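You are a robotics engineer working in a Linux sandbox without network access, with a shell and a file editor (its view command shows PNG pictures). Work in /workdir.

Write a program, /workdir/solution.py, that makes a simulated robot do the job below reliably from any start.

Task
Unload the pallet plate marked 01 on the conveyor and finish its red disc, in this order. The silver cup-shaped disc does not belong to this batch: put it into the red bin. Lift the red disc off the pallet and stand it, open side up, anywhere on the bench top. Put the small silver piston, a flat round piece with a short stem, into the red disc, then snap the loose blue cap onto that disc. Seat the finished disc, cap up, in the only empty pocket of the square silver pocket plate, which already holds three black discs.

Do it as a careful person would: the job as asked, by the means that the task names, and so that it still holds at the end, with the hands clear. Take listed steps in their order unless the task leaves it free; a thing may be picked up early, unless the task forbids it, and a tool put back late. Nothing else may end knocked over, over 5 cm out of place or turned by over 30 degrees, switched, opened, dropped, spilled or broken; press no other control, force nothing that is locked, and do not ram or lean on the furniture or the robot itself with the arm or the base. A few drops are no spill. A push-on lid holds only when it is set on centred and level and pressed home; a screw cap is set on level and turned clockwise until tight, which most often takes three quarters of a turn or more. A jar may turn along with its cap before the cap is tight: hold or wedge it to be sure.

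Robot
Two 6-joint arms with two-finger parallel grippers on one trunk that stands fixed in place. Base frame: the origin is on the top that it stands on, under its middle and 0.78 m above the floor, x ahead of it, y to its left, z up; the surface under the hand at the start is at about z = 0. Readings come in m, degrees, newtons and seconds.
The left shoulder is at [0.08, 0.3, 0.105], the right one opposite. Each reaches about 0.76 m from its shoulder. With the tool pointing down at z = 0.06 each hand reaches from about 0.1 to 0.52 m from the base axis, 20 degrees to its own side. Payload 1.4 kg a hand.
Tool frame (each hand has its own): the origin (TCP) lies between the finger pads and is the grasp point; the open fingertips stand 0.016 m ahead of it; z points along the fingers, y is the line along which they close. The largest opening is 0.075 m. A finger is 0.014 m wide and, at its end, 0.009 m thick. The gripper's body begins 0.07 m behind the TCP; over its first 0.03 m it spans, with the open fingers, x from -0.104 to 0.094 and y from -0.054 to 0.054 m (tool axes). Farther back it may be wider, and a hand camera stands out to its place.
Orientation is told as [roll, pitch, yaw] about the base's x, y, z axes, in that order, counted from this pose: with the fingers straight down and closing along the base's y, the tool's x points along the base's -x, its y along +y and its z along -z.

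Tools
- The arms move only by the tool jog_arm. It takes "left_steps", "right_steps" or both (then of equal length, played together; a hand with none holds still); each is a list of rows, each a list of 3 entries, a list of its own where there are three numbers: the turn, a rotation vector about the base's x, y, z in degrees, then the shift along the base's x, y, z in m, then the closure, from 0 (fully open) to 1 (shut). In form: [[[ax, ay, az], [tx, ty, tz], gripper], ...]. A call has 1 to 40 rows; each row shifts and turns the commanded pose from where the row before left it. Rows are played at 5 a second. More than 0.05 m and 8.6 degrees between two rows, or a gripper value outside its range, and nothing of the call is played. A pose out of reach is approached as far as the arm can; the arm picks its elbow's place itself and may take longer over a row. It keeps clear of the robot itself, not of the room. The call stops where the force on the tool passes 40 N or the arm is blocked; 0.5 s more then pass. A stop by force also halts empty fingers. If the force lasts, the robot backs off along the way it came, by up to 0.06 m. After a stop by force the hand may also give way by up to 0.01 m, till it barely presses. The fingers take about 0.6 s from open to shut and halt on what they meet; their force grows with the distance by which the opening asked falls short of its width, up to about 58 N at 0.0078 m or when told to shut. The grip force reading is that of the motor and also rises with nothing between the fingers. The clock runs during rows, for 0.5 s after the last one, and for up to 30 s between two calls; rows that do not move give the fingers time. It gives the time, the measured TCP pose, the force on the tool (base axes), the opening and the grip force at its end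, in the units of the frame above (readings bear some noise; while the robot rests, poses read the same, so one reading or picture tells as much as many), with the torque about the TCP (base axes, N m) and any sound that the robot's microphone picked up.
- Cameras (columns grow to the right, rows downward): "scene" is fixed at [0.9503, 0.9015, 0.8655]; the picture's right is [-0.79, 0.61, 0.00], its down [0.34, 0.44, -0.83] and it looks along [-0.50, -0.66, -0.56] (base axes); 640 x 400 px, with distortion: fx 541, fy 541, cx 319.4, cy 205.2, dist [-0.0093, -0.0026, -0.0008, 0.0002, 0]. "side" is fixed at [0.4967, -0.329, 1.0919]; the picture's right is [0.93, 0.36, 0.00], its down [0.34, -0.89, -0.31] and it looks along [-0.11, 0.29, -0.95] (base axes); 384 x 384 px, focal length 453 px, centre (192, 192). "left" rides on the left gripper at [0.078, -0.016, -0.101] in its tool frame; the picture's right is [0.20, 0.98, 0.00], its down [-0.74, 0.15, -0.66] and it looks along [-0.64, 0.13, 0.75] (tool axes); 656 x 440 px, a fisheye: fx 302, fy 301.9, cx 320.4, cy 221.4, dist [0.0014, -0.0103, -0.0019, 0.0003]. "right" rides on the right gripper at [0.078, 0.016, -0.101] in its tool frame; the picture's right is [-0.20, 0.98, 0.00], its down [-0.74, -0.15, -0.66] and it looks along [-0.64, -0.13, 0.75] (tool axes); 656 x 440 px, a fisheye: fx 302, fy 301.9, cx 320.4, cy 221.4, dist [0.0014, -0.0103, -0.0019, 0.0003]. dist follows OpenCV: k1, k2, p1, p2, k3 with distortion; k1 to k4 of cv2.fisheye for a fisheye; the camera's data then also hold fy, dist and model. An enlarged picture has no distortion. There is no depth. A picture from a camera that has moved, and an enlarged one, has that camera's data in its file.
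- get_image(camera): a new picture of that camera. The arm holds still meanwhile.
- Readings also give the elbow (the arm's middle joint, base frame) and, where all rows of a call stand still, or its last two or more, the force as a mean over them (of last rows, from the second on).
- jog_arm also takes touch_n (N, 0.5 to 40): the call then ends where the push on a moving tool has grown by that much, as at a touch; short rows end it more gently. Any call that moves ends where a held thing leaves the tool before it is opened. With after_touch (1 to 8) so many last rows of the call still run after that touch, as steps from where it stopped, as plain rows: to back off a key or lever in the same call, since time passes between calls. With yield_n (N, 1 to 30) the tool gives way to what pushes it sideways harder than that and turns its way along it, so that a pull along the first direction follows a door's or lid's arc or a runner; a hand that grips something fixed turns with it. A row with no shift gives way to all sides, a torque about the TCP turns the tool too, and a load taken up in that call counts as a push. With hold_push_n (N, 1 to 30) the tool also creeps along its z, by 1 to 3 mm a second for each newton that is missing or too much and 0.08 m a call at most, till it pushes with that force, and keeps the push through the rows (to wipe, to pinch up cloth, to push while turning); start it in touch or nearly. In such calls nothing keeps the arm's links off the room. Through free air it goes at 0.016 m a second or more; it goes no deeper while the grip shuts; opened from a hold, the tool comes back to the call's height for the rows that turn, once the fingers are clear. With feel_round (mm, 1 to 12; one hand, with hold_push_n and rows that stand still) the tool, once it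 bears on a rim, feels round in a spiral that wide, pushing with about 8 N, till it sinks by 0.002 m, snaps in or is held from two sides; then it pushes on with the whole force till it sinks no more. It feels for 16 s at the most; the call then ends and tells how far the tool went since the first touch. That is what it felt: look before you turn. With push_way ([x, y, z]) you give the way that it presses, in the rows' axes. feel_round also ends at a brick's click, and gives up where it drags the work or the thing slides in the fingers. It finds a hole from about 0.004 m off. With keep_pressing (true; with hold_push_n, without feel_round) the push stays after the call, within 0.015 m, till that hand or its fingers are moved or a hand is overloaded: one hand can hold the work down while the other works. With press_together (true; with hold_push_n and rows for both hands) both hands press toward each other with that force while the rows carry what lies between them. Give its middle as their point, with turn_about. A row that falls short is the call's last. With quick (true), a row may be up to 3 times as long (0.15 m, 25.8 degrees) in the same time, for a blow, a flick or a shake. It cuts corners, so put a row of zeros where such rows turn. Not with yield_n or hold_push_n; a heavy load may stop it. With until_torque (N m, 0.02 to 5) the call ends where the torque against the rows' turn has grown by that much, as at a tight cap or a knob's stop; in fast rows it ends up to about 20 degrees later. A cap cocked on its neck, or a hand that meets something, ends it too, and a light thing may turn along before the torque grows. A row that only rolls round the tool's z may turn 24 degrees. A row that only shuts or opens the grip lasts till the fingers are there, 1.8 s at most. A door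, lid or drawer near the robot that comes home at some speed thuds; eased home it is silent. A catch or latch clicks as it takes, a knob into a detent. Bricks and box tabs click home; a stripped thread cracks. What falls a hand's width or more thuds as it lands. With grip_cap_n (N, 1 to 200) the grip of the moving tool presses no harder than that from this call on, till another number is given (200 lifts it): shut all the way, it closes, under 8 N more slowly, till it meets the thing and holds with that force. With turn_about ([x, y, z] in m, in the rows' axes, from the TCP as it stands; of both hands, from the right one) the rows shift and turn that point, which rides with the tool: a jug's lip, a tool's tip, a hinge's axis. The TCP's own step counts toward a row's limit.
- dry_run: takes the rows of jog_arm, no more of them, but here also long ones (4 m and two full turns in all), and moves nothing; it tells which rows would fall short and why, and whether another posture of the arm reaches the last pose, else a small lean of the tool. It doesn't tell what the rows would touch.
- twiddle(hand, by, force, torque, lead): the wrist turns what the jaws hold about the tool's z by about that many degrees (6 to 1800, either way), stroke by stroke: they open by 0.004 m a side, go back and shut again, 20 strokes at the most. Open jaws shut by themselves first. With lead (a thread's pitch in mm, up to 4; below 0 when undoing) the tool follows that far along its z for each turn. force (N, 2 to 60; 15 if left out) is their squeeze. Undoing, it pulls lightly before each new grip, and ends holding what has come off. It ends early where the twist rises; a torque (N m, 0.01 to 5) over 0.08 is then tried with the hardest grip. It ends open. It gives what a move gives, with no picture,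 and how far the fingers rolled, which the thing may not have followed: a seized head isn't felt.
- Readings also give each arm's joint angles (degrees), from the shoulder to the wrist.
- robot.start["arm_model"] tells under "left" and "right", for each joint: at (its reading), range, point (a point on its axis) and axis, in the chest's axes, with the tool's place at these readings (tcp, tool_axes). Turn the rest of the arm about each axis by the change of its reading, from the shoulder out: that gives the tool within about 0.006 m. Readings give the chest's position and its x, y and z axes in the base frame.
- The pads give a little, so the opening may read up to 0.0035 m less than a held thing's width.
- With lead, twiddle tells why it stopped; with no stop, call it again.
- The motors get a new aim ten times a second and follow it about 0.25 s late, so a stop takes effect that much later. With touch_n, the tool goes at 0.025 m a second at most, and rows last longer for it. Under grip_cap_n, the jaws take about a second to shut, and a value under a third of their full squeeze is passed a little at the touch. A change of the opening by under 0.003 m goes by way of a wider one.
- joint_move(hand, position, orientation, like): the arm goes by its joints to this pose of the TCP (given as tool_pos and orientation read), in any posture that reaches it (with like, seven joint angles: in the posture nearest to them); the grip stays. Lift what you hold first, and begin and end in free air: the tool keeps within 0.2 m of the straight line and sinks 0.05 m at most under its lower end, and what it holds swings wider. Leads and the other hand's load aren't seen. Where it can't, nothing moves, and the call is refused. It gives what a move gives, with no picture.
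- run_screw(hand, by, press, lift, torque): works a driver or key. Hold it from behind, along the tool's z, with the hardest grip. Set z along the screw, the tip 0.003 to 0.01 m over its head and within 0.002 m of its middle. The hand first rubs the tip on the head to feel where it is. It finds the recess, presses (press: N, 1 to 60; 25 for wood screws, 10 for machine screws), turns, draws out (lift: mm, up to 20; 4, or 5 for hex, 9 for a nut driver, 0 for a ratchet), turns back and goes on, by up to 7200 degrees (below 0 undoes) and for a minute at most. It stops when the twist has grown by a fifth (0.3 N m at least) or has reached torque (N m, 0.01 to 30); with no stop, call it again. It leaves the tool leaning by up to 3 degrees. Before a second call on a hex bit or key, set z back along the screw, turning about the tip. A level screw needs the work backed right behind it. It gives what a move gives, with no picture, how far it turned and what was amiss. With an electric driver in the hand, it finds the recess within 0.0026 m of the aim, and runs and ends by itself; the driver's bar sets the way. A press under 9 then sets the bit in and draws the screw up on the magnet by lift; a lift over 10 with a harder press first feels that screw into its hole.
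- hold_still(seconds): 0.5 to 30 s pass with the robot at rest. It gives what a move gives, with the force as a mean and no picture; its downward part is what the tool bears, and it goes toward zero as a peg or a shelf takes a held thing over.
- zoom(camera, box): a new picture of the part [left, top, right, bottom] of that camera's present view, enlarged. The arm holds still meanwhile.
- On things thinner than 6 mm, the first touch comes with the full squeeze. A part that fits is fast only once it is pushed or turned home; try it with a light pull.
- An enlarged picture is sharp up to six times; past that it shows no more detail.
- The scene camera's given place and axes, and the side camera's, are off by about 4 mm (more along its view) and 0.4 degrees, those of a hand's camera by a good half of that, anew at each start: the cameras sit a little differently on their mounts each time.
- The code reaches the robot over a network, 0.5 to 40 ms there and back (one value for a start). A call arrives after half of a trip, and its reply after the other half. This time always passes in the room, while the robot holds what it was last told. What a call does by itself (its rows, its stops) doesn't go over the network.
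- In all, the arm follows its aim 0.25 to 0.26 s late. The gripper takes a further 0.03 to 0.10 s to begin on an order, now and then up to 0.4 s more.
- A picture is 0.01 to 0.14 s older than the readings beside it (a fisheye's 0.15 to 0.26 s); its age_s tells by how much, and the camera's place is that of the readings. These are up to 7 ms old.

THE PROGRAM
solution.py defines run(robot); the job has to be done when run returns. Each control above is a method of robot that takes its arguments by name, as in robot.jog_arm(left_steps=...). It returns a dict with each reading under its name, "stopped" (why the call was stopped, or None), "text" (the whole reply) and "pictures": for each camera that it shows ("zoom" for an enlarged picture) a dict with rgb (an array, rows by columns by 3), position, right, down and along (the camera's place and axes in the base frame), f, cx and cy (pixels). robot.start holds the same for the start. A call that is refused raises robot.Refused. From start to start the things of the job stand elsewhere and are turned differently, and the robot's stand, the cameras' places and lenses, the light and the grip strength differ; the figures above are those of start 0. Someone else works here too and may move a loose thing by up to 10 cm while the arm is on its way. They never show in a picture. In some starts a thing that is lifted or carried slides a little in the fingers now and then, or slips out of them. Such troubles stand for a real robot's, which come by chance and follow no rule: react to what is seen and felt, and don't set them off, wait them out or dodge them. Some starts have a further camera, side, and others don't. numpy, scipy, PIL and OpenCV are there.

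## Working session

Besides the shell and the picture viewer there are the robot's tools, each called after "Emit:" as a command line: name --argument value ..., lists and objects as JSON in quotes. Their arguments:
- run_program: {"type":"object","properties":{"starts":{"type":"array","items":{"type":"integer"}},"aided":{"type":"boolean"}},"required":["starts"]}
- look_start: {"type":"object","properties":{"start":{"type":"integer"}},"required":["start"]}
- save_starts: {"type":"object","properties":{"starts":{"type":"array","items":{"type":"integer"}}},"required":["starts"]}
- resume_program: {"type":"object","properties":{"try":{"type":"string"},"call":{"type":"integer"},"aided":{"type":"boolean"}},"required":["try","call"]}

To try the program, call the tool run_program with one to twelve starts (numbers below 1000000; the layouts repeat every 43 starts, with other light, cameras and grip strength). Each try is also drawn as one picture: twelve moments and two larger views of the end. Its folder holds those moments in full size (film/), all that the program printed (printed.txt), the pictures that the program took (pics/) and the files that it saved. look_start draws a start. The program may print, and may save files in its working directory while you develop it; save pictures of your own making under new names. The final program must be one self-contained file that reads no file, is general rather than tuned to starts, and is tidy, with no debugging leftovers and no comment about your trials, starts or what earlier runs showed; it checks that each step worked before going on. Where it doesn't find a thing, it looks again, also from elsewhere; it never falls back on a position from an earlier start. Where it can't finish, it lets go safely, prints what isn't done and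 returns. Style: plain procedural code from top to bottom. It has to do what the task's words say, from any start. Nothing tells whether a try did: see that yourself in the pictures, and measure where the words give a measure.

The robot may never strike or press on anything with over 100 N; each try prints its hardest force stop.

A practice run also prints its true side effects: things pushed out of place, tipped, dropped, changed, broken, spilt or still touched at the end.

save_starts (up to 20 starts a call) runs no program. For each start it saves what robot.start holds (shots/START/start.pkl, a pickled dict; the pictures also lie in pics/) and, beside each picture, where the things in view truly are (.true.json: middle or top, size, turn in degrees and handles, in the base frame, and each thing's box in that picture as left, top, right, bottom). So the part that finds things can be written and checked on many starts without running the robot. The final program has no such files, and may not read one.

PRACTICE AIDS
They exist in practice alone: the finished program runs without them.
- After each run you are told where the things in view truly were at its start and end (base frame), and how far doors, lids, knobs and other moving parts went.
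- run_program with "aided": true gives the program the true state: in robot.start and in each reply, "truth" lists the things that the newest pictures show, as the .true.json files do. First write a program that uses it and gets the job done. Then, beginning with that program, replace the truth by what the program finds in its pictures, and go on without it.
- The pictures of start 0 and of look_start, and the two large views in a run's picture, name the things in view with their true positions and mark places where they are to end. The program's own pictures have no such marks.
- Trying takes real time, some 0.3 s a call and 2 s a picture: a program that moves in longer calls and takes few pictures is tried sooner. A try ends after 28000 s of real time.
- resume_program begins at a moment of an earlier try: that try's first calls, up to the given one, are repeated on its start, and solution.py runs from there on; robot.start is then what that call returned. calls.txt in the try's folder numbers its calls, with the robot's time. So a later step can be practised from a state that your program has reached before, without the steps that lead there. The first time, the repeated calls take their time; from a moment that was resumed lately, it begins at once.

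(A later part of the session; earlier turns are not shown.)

View /workdir/tmp/a.png

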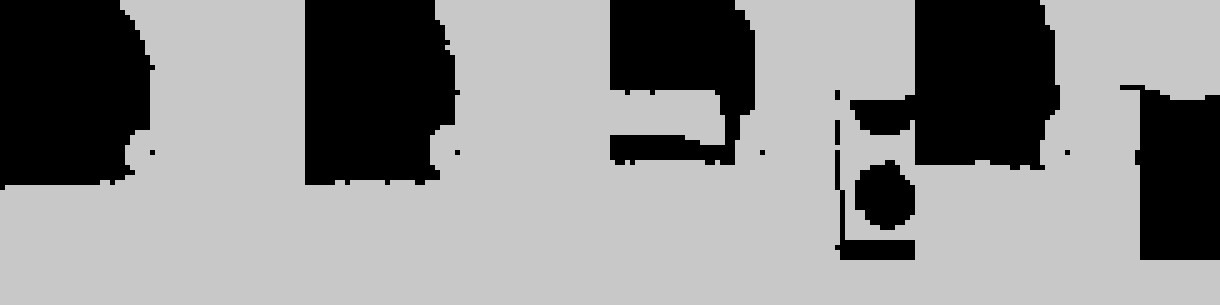

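```bash
cd /workdir; ls; ls src dev; wc -l src/*.py; cat build.sh; cat src/p0_*.py
```

```text
build.sh
dev
pics
runs
shots
solution.py
src
src_028
start0
tmp
dev:
cal.py
cal2.py
calls.py
cat.py
h.py
kin.py
lay.py
mont.py
o.sh
off.py
ov.py
prof.py
refit.py
see.py
sub.py
sum.py
t1.py
t10.py
t11.py
t12.py
t2.py
t3.py
t4.py
t5.py
t6.py
t7.py
t8.py
t9.py
unwrap.py
vis.py
x1.py
x10.py
x11.py
x12.py
x13.py
x2.py
x3.py
x4.py
x5.py
x6.py
x7.py
x8.py
x9.py
xlib.py

src:
dbg.py
p0_head.py
p1_move.py
p2_see.py
p3_spot.py
p4_plan.py
p5_find.py
p6_hand.py
p7_steps.py
p9_job.py
s1.py
   46 src/dbg.py
   77 src/p0_head.py
  249 src/p1_move.py
  330 src/p2_see.py
  123 src/p3_spot.py
  179 src/p4_plan.py
  163 src/p5_find.py
  215 src/p6_hand.py
  239 src/p7_steps.py
   48 src/p9_job.py
   12 src/s1.py
 1681 total
cd /workdir; cat src/p?_*.py $1 src/dbg.py > solution.py; python -c "import ast;ast.parse(open('solution.py').read())"; python -m pyflakes solution.py 2>/dev/null | grep -v redefinition
"""Unload pallet 01, finish its red disc and seat it in the pocket plate.

The arms' readings are off by some degrees, so every thing is measured with the
camera of the hand that is about to handle it, and every sighting of an upright
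thing also refines that arm's joint offsets. Lengths are in m unless a name or a
table says mm.
"""
from types import SimpleNamespace

import cv2
import numpy as np
from scipy import ndimage
from scipy.optimize import least_squares, minimize
from scipy.spatial.transform import Rotation

MM = 1e-3
UP = np.array([0.0, 0.0, 1.0])
FLAT = np.array([1.0, 1.0, 0.0])
STILL = np.zeros(3)
HANDS = ("left", "right")
OUTWARD = {"left": 1, "right": -1}
FULL_OPENING = 0.075
TURNING_JOINTS = [0, 1, 3, 4, 5, 6]
OFFSET_SPREAD = np.array([0.6, 1.2, 1.2, 2.0, 2.0, 1.5])

LENS_ANGLE = 1.07
# Cuts through a finger, generous enough to mask it in pictures: z, front x, back x, thickness (mm).
FINGER_COVER = [(18, -8, 9, 5), (-12, -32, 9, 11), (-60, -80, 10, 30), (-70, -106, 10, 36)]

# The outline of the shut fingers as their camera sees it, on the tool's plane x = 0: z and half width (mm).
FINGER_OUTLINE = [(-30, 17.5), (-5, 7.2), (25.3, 2.0)]
# The shifts square to its view of them by which a camera may be off its given place.
CAMERA_SHIFTS = MM * np.mgrid[-7:7.1:0.25, -7:7.1:0.25].reshape(2, -1).T @ [[0, 1, 0], [0.85, 0, 0.53]]

CELL = 0.004
CELLS = np.stack(np.meshgrid(np.arange(-0.1, 0.8, CELL), np.arange(-0.9, 0.9, CELL), [0.0], indexing="ij"), -1)[:, :, 0]

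PALLET_SEAT = 0.149
PLATE_TOP, POCKET_FLOOR, POCKET_PITCH = 0.015, 0.008, 0.066
BIN_PROFILE, BIN_HALF_WIDTH = [(-0.075, 0), (-0.075, 0.05), (0, 0.05), (0.075, 0.025), (0.075, 0)], 0.05
SEAT_PITCH = 0.126

GRIP_POINT = np.array([0.0, 0.0, 0.011])
# Cuts through a finger: z, front x, thickness (mm).
FINGER_CUTS = [(16, -8, 9), (4, -24, 10), (-12, -38, 11), (-24, -48, 15), (-36, -59, 20), (-48, -75, 25), (-58, -106, 30)]
# The rest of the hand, camera and wrist: x, z, half width (mm).
BODY_CUTS = [(-106, -68, 52), (-106, -92, 52), (-50, -68, 52), (10, -68, 52), (10, -92, 52), (-100, -110, 30),
             (-73, -150, 30), (-130, -170, 30), (45, -100, 25), (77, -110, 34), (92, -94, 34), (104, -110, 34)]
# The pallet, the conveyor, its control box and its emergency stop, from the middle of the pallet's near seats:
# (ahead, left, up) from and to.
CONVEYOR_BOXES = [((-0.028, -0.09, 0.135), (0.09, 0.09, 0.154)), ((-0.012, -0.14, 0.085), (0.09, 1.0, 0.145)),
                  ((-0.155, 0.32, -0.05), (-0.045, 0.535, 0.062)), ((-0.095, 0.33, 0), (-0.055, 0.372, 0.09))]
LOW_CLUTTER, TALL_CLUTTER = 0.055, 0.09
HOVER = 0.105

# How each part is taken: its width, the opening to come in with, the fingertips' height over its foot,
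# the height of what they feel for first (if anything) and the grip force; then, at the seat that it goes to,
# its foot's height over the seat's foot, the degrees by which it is tipped to go in and how far it is drawn back.
DISC_GRIP = SimpleNamespace(width=0.04, opening=0.062, tips=0.011, feel=None, force=25, over=0, tipping=0, draw=0)
PISTON_GRIP = SimpleNamespace(width=0.0074, opening=0.017, tips=0.0075, feel=0.006, force=50, over=0.02, tipping=21, draw=0.025)
CAP_GRIP = SimpleNamespace(width=0.04, opening=0.056, tips=0.002, feel=0.0, force=15, over=0.021, tipping=0, draw=0)
FINISHED_GRIP = SimpleNamespace(width=0.04, opening=0.056, tips=0.013, feel=None, force=25, over=0.004, tipping=12, draw=0.01)

# The moves that level the piston in the bore: degrees turned and mm drawn toward the arm.
LEVELLING = [(0, 0), (0, 1), (0, 4), (0, 4), (3, 3), (3, 2), (3, 2), (3, 2), (3, 2), (3, 2), (3, 1)]

# Round a thing's own place, so much of what the pictures show as not bare is no obstacle.
CLEARED = {"piston": 0.021, "cap": 0.028, "bin": 0.06, "pocket": 0.06, "red disc": 0.045, "covered disc": 0.045,
           "finished disc": 0.045, "silver disc": 0.045}
LEAST_FIT = {"piston": 0.6, "pocket": 0.6, "silver disc": 0.6, "silver disc on the pallet": 0.6}
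ALL_TILTS, MIDDLE_TILTS, SMALL_TILTS = range(-10, 56, 5), range(5, 36, 5), range(5, 26, 5)
SOME_RISK, MOST_RISK = 0.6, 1.8
GUARD_FORCE = 14
TRIES = 6
# For each look round: the bearings of the left and the right hand, and their tilt.
SWEEPS = [(-55, -30, 14), (-10, 25, 14), (25, 60, 14), (-5, 50, -8), (-55, -40, -8), (-35, -5, 14), (-80, -65, 14),
          (40, 5, -8), (55, 85, 14)]
```

```bash
cd /workdir; cat src/p1_*.py src/p4_*.py
```

```text
# ---------------------------------------------------------------- geometry

def unit(v):
    return v / np.maximum(np.linalg.norm(v, axis=-1, keepdims=True), 1e-12)


def rotation(vector):
    return cv2.Rodrigues(np.asarray(vector, float))[0]


def turn_between(start, end):
    """The rotation vector that takes the axes start to the axes end."""
    return Rotation.from_matrix(end @ start.T).as_rotvec()


def tool_axes(yaw, tilt, roll=0.0):
    """Axes of a hand that faces yaw, its fingers tilted forward from straight down."""
    turn = Rotation.from_euler("xyz", [roll, -tilt, yaw], degrees=True)
    return turn.as_matrix() @ np.diag([-1.0, 1.0, -1.0])


def heading(yaw):
    return np.array([np.cos(np.radians(yaw)), np.sin(np.radians(yaw)), 0.0])


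def bearing(vector):
    return np.degrees(np.arctan2(vector[1], vector[0]))


def apart(a, b):
    """Level distance between two places."""
    return np.linalg.norm((np.asarray(a) - b) * FLAT, axis=-1)


def lean(axis):
    """Degrees between an axis and the vertical."""
    return np.degrees(np.arccos(np.clip(axis[2], -1, 1)))


def across(axis):
    """Two directions square to an axis and to each other."""
    first = unit(np.cross(axis, np.eye(3)[np.abs(axis).argmin()]))
    return first, np.cross(axis, first)


# -------------------------------------------------------------- kinematics

def arm_base(job, hand):
    return np.array(job.arms[hand]["point"][0]) * FLAT


def forward(job, hand, joints):
    """The TCP's place and axes at these joint angles, and each joint's point and axis."""
    arm = job.arms[hand]
    turn, shift, points, axes = np.eye(3), job.chest.copy(), [], []
    for i in TURNING_JOINTS:
        axis, point = unit(np.array(arm["axis"][i])), np.array(arm["point"][i])
        points.append(turn @ point + shift)
        axes.append(turn @ axis)
        step = rotation(axis * np.radians(joints[i] - arm["at"][i]))
        shift = shift + turn @ (point - step @ point)
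        turn = turn @ step
    return turn @ arm["tcp"] + shift, turn @ np.array(arm["tool_axes"]).T, np.array(points), np.array(axes)


def inverse(job, hand, pos, axes):
    """The joint angles that give this pose, near enough, and the degrees they keep from their limits."""
    arm, base = job.arms[hand], arm_base(job, hand)
    points, hinge, finger = np.array(arm["point"]), np.array(arm["axis"][6]), axes[:, 2]
    points[5] = points[6] + hinge * ((points[5] - points[6]) @ hinge)
    wrist = pos + axes @ arm["tool_axes"] @ (points[5] - arm["tcp"]) - job.chest - base
    out, side = heading(bearing(wrist)), heading(bearing(wrist) + 90)
    # In the arm's plane, as complex numbers whose angle grows downward.
    shoulder, upper, fore, last = np.diff([base, *points[[1, 3, 4, 5]]], axis=0) @ (heading(-OUTWARD[hand] * arm["at"][0]) - 1j * UP)
    dip = np.angle(finger @ (out - 1j * UP))
    target = wrist @ (out - 1j * UP) - shoulder - abs(last) * np.exp(1j * dip)
    bend = np.arccos(np.clip((abs(target) ** 2 - abs(upper) ** 2 - abs(fore) ** 2) / (2 * abs(upper * fore)), -1, 1))
    lift = np.angle(target / (abs(upper) + abs(fore) * np.exp(1j * bend)))
    pitches = np.degrees([lift, bend, dip - lift - bend] - np.angle([upper, fore / upper, last / fore]))
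    knuckle = unit(np.cross(finger, side))
    joints = np.array(arm["at"]) * [0, 1, 0, 1, 1, 0, 0] + [0, 0, 0, 0, 0, 90, 0]
    joints[[1, 3, 4]] += pitches
    joints[[0, 5, 6]] += OUTWARD[hand] * np.array([-bearing(wrist), np.degrees(np.arcsin(finger @ side)),
                                                   bearing(np.array([np.cross(knuckle, finger), -knuckle]) @ axes[:, 1])])
    low, high = np.array(arm["range"]).T + job.offset[hand]
    return joints, min(np.minimum(joints - low, high - joints)[TURNING_JOINTS].min(), np.degrees(bend) - 8)


def corrected(job, hand, joints, pos, axes, sign=1):
    """Where a frame that rides on the hand truly is, given where it is read; with sign -1, the other way round."""
    old_pos, old_axes = forward(job, hand, joints)[:2]
    new_pos, new_axes = forward(job, hand, joints + sign * job.offset[hand])[:2]
    turn = new_axes @ old_axes.T
    return new_pos + turn @ (pos - old_pos), turn @ axes


def read_pose(readings, hand):
    roll, pitch, yaw = readings[hand + "_orientation"]
    return np.array(readings[hand + "_tool_pos"]), tool_axes(yaw, -pitch, roll)


def joint_angles(job, hand):
    return np.array(job.readings[hand + "_joint angles"])


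def pose(job, hand):
    return corrected(job, hand, joint_angles(job, hand), *read_pose(job.readings, hand))


def opening(job, hand):
    return job.readings[hand + "_gripper_width"]


# ------------------------------------------------------------------ motion

def play(job, rows, **options):
    """Play the (turn, shift) rows of each hand, with the closure that it was last given."""
    count = max(len(some) for some in rows.values())
    steps = {hand + "_steps": [[np.degrees(turn).tolist(), np.asarray(shift).tolist(), job.closure[hand]]
                               for turn, shift in some + [(STILL, STILL)] * (count - len(some))]
             for hand, some in rows.items()}
    for first in range(0, count, 40):
        reply = job.robot.jog_arm(**{key: some[first:first + 40] for key, some in steps.items()}, **options)
        job.readings.update(reply)
        job.snapped |= "snap" in reply["text"]
        if reply["stopped"]:
            break
    return reply


def shift(job, hand, by, turn=STILL, step=0.02, **options):
    """Move in a straight line from where the hand stands."""
    count = int(max(1, np.ceil(np.linalg.norm(by) / step), np.ceil(np.degrees(np.linalg.norm(turn)) / 4)))
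    return play(job, {hand: [(turn / count, by / count)] * count + [(STILL, STILL)]}, **options)


def as_read(job, hand, pos, axes):
    """What the readings will be when the hand truly is at this pose."""
    return corrected(job, hand, inverse(job, hand, pos, axes)[0], pos, axes, sign=-1)


def swing_rows(job, hand, pos, axes, step, start=None):
    """Rows that take a hand to a pose, in an arc round its arm's base."""
    base = arm_base(job, hand)
    start_pos, start_axes = as_read(job, hand, *start) if start else read_pose(job.readings, hand)
    end_pos, end_axes = as_read(job, hand, pos, axes)
    swing = UP * np.radians(bearing(end_pos - base) - bearing(start_pos - base))
    stretch = rotation(-swing) @ (end_pos - base) - (start_pos - base)
    twist = turn_between(start_axes, rotation(-swing) @ end_axes)
    length = np.hypot(np.linalg.norm(stretch), abs(swing[2]) * max(apart(start_pos, base), apart(end_pos, base)))
    count = int(max(length / step, np.degrees(abs(swing[2]) + np.linalg.norm(twist)) / max(7, 200 * step))) + 1
    path = [(rotation(swing * t) @ (start_pos - base + stretch * t), rotation(swing * t) @ rotation(twist * t))
            for t in np.linspace(0, 1, count + 1)]
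    return [(turn_between(a[1], b[1]), b[0] - a[0]) for a, b in zip(path, path[1:])]


def move(job, hand, pos, axes, step=0.03, **options):
    return play(job, {hand: swing_rows(job, hand, pos, axes, step) + [(STILL, STILL)]}, **options)


def ease(job, hand, pos, axes, step=0.01):
    """Move to a pose close to other things, and tell whether nothing was in the way."""
    return not move(job, hand, pos, axes, step, touch_n=GUARD_FORCE)["stopped"]


def settle(job, hand, pos, axes, tolerance=0.001):
    """Ease to a pose and work off what the soft joints leave over; tells whether nothing was in the way."""
    clear, left = ease(job, hand, pos, axes), np.inf
    for _ in range(5):
        at, facing = pose(job, hand)
        before, left = left, np.linalg.norm((pos - at) * [1, 1, 0.5])
        if not clear or left < tolerance or left > max(0.003, 0.85 * before):
            break
        clear = not shift(job, hand, 0.65 * (pos - at), 0.5 * turn_between(facing, axes), touch_n=GUARD_FORCE)["stopped"]
    return clear and left < 0.003 + tolerance


def lower(job, hand, by, force=6, step=0.001, clear=0.0):
    """Go straight down until the hand touches something, and tell whether it did.

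    The joints' friction can feel like a touch, so a stop on the stretch that should be clear is tried again.
    """
    start, axes = pose(job, hand)
    for more in (0, 2, 4):
        stopped = move(job, hand, start - by * UP, axes, step=step, touch_n=force + more)["stopped"]
        if not stopped or start[2] - pose(job, hand)[0][2] > clear:
            break
    return bool(stopped)


def raise_by(job, hand, by, step=0.006):
    pos, axes = pose(job, hand)
    move(job, hand, pos + by * UP, axes, step=step)


def set_opening(job, hand, width):
    """Give the fingers a new aim; they go there with the hand's next rows."""
    job.closure[hand] = float(np.clip(1 - width / FULL_OPENING, 0, 1))


def station(job, hand, yaw, reach=0.22, height=0.2, tilt=14):
    """A raised pose near the arm's base, facing outward."""
    return arm_base(job, hand) + reach * heading(yaw) + height * UP, tool_axes(yaw, tilt)


def squeeze(job, hand, width, **options):
    """Open or shut the fingers where they are."""
    set_opening(job, hand, width)
    play(job, {hand: [(STILL, STILL)] * 5}, **options)


def drawn_in(job, hand, pos, axes):
    """A pose near this one from which the arm can swing round clear of everything; loads are carried low."""
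    base = arm_base(job, hand)
    height = 0.12 if job.held and job.held.hand == hand else np.clip(pos[2], 0.12, 0.24)
    return base + (pos - base) * FLAT * min(1, 0.28 / apart(pos, base)) + height * UP, axes


def route_rows(job, hand, pos, axes, step=0.03):
    """Rows from where a hand hovers to a raised pose; a long way leads past the arm's base."""
    here = pose(job, hand)
    route = [(pos, axes)]
    if apart(here[0], pos) > 0.16:
        route = [drawn_in(job, hand, *here), drawn_in(job, hand, pos, axes)] + route
    return sum((swing_rows(job, hand, *end, step, start) for start, end in zip([None] + route, route)), []) + [(STILL, STILL)]


def parking(job, hand):
    return station(job, hand, 40 * OUTWARD[hand])


def park(job, hand):
    if np.linalg.norm(pose(job, hand)[0] - parking(job, hand)[0]) > 0.04:
        play(job, {hand: route_rows(job, hand, *parking(job, hand))})


def make_way(job, hand):
    park(job, "left" if hand == "right" else "right")


def travel(job, hand, pos, axes):
    """Take a hand to a raised pose, with the other one out of its way."""
    job.busy = hand
    make_way(job, hand)
    play(job, {hand: route_rows(job, hand, pos, axes)})
    if np.linalg.norm(pose(job, hand)[0] - pos) > 0.006:
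        move(job, hand, pos, axes)


# ---------------------------------------------------------------- planning

def hand_points(width):
    """Points on the outside of a hand that is open this wide, in its tool frame; those of the fingers come first."""
    half = width / MM / 2
    points = [(x, side * (half + y), z) for z, front, thick in FINGER_CUTS for side in (1, -1)
              for x, y in ((7, thick), (7, 0), ((front + 7) / 2, thick), (front, 4))]
    points += [(x, side * (max(wide, half + 31) if wide > 50 else wide), z) for x, z, wide in BODY_CUTS for side in (-1, 0, 1)]
    return MM * np.array(points)


def room_map(job, cleared=()):
    """For each cell of the bench, its distance from what is not known to be bare; cleared lists (place, radius) to leave out."""
    bare = np.zeros(CELLS.shape[:2], bool)
    for view in job.views:
        pixels, slant = project(view, CELLS), apart(CELLS, view.eye) / view.eye[2]
        bare[(look_up(view.usable, pixels) > 0) & (slant < 1)] = False
        bare |= (look_up(view.bare, pixels) > 0) & (slant < 2.2)
    for place, radius in cleared:
        bare |= apart(CELLS, place) < radius
    return CELL * (ndimage.distance_transform_edt(bare) - ndimage.distance_transform_edt(~bare))


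def room_at(room, points):
    return look_up(room, (points - CELLS[0, 0])[..., 1::-1] / CELL)


def headroom(job, points):
    """Least distance of these points from the conveyor, the pallet, the arms' columns and the mast."""
    least = apart(points, STILL).min() - 0.05
    for hand in HANDS:
        least = min(least, np.maximum(apart(points, arm_base(job, hand)) - 0.04, points[:, 2] - 0.15).min())
    if job.pallet:
        local = (points - job.pallet.origin) @ job.pallet.axes
        for low, high in CONVEYOR_BOXES:
            beyond = np.maximum(low - local, local - high)
            least = min(least, (np.linalg.norm(beyond.clip(0), axis=1) + beyond.max(1).clip(None, 0)).min())
    return least


def tcp_over(foot, axes, tips):
    """The TCP that puts the grip point on the upright through foot, the lowest fingertip corner so high over it."""
    lowest = 0.016 * axes[2, 2] - 0.007 * abs(axes[2, 0])
    return foot - axes @ GRIP_POINT * FLAT + (tips - lowest) * UP


def facing(axes):
    """The level direction in which a hand faces."""
    return unit(np.cross(axes[:, 1], UP))


def tilt_of(axes):
    return np.degrees(np.arcsin(axes[:, 2] @ facing(axes)))


def hover_over(foot, axes):
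    """Where a hand waits, and from where its camera sees the place well, before it goes in."""
    if foot[2] > HOVER:
        return tcp_over(foot, axes, 0.045) - 0.06 * facing(axes)
    back = 0.002 * max(0, tilt_of(axes) - 25)
    return tcp_over(foot, axes, 0) * FLAT - back * facing(axes) + HOVER * UP


def risk(job, room, foot, axes, grip):
    """How near a hand that holds a thing at foot, or its line of sight, comes to anything else: 0 when well clear, 1 at a touch."""
    def nearness(distance):
        return max(0, 1 - distance / 0.015) ** 2

    def clearance(points, clutter):
        return np.maximum(room_at(room, points), points[:, 2] - clutter).min()

    outside = hand_points(grip.opening) @ axes.T
    pos, hover = tcp_over(foot, axes, grip.tips), hover_over(foot, axes)
    if foot[2] > HOVER:
        return nearness(headroom(job, hover + outside))
    points = pos + outside
    sight_line = np.linspace(foot, pos + 0.03 * UP + axes @ (job.mount["left"][0] * [1, 0, 1]), 12)[2:8]
    return (nearness(clearance(points, LOW_CLUTTER)) + 0.1 * nearness(clearance(points, TALL_CLUTTER))
            + nearness(points[8 * len(FINGER_CUTS):, 2].min())
            + nearness(headroom(job, np.vstack([points, points + 0.02 * UP, points + 0.04 * UP, hover + outside])))
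            + min(1, nearness(clearance(sight_line, LOW_CLUTTER / 2))) / 2 + min(2, nearness(headroom(job, sight_line))))


def reachable(job, hand, foot, axes, grip):
    return all(inverse(job, hand, pos, axes)[1] > 2 for pos in (tcp_over(foot, axes, grip.tips + 0.02), hover_over(foot, axes)))


def stances(job, room, hand, foot, tilt, grip, seating=False):
    """The ways in which a hand can face a place, as (cost, axes); to seat a part there, it must also be able to tip it and draw it back."""
    arm, options = foot - arm_base(job, hand), []
    for twist in range(-105, 106, 15):
        level, tipped = (tool_axes(bearing(arm) + twist, tilt + more) for more in (0, grip.tipping * seating))
        poses = [(foot - back * facing(level), axes) for back in (0, grip.draw) for axes in (level, tipped)] if seating else [(foot, level)]
        if all(reachable(job, hand, place, axes, grip) for place, axes in poses):
            options.append((risk(job, room, foot, tipped, grip) + 0.003 * abs(twist) + 0.2 * apart(arm, STILL), tipped))
    return options


def cheapest(job, foot, options):
    """The best of these stances, as (cost, axes), given those that have failed at this place before."""
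    failed = [axes for place, axes in job.bumps if apart(place, foot) < 0.02]
    return min(((cost + sum(2 * np.exp(-(np.linalg.norm(axes - other) / 0.4) ** 2) for other in failed), axes)
                for cost, axes in options), key=lambda option: option[0])


def within_reach(job, hand, foot, axes, grip):
    """Ask the robot whether the hand gets to a place without meeting the robot itself."""
    make_way(job, hand)
    hover = hover_over(foot, axes), axes
    rows = route_rows(job, hand, *hover, 0.12) + swing_rows(job, hand, tcp_over(foot, axes, grip.tips), axes, 0.12, hover)
    return "meet" not in job.robot.dry_run(**{hand + "_steps": [[np.degrees(turn).tolist(), by.tolist(), 0.0] for turn, by in rows]})["text"]


def choose(job, hands, stops, grip, tilts=ALL_TILTS, favourite=None):
    """The hand, and its axes at each (foot, radius) of stops, that takes a thing at the first and tips it in at the next at the least risk."""
    room, feet = room_map(job, stops), [foot for foot, _ in stops]
    table = {(hand, tilt): [stances(job, room, hand, foot, tilt, grip, bool(i or job.held)) for i, foot in enumerate(feet)]
             for hand in hands for tilt in tilts}
    for _ in range(25):
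        plans = []
        for (hand, tilt), options in table.items():
            if all(options):
                costs, axes = zip(*(cheapest(job, foot, some) for foot, some in zip(feet, options)))
                plans.append(SimpleNamespace(hand=hand, tilt=tilt, axes=axes, risk=costs[0], cost=sum(costs) + 0.006 * abs(tilt - 15)))
        if not plans:
            return None
        plan = min(plans, key=lambda plan: plan.cost - 0.15 * (plan.hand == favourite))
        blocked = [(foot, axes) for foot, axes in zip(feet, plan.axes) if not within_reach(job, plan.hand, foot, axes, grip)]
        say('plan', plan.hand, plan.tilt, [round(bearing(facing(a)) - bearing(f - arm_base(job, plan.hand))) for a, (f, _) in zip(plan.axes, stops)], plan.cost, plan.risk, 'BLOCKED' if blocked else '')
        if not blocked:
            return plan
        job.bumps += blocked
    return None


def choose_turn(job, name):
    """How to take a tipped disc so that tilting the hand, from plan.tilt to plan.end, turns it toward upright.

    Where it lies too awkwardly for that, the two are equal, and it is only moved to a better place.
    """
    foot, axis = job.places[name], job.tipped[name]
    lying, room, plans = abs(axis[2]) < 0.5, room_map(job, [(foot, CLEARED[name])]), []
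    for hand in HANDS:
        straight = bearing(foot - arm_base(job, hand))
        for yaw in (bearing(axis), bearing(-axis)) if lying else straight + np.arange(-90, 91, 30):
            for tilt in range(-25, 46, 10):
                axes, way = tool_axes(yaw, tilt), np.sign(axis @ heading(yaw) if lying else 10 - tilt)
                end = np.clip(tilt + 90 * way, -25, 45)
                end = end if abs(end - tilt) >= (50 if lying else 70) else tilt
                if reachable(job, hand, foot, axes, DISC_GRIP):
                    cost = risk(job, room, foot, axes, DISC_GRIP) + 0.3 * (1 - heading(yaw) @ heading(straight)) + 2 * strain(job, hand, foot)
                    plans.append(SimpleNamespace(hand=hand, tilt=tilt, end=end, axes=[axes], risk=cost, cost=cost - 0.01 * abs(end - tilt)))
    return next((plan for plan in sorted(plans, key=lambda plan: plan.cost)[:6]
                 if within_reach(job, plan.hand, foot, plan.axes[0], DISC_GRIP)), None)


def strain(job, hand, place):
    """How far a place is outside the ring in which a hand works well with its fingers nearly upright."""
    distance = apart(place, arm_base(job, hand))
    return np.maximum(distance - 0.4, 0.24 - distance).clip(0)


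def work_spot(job, hand, tilt, partners):
    """A free place on the bench from which one hand also gets to each of partners, and how this hand faces it."""
    room = room_map(job)
    spots = CELLS[(np.abs(CELLS[..., 0] - 0.3) < 0.14) & (np.abs(CELLS[..., 1]) < 0.45)][::7]
    costs = 15 * (0.08 - room_at(room, spots)).clip(0) + 0.7 * apart(spots, [0.28, 0, 0])
    for name in partners:
        if name in job.places:
            costs += 4 * np.min([strain(job, who, spots) + strain(job, who, job.places[name]) for who in HANDS], 0)
    options = []
    for _ in range(16):
        spot, cost = spots[costs.argmin()], costs.min()
        costs[apart(spots, spot) < 0.03] = np.inf
        if room_at(room, spot) > 0.04:
            options += [(cost + more, spot, axes) for more, axes in stances(job, room, hand, spot, tilt, DISC_GRIP)]
    return min(options, key=lambda option: option[0])[1:] if options else (None, None)
```

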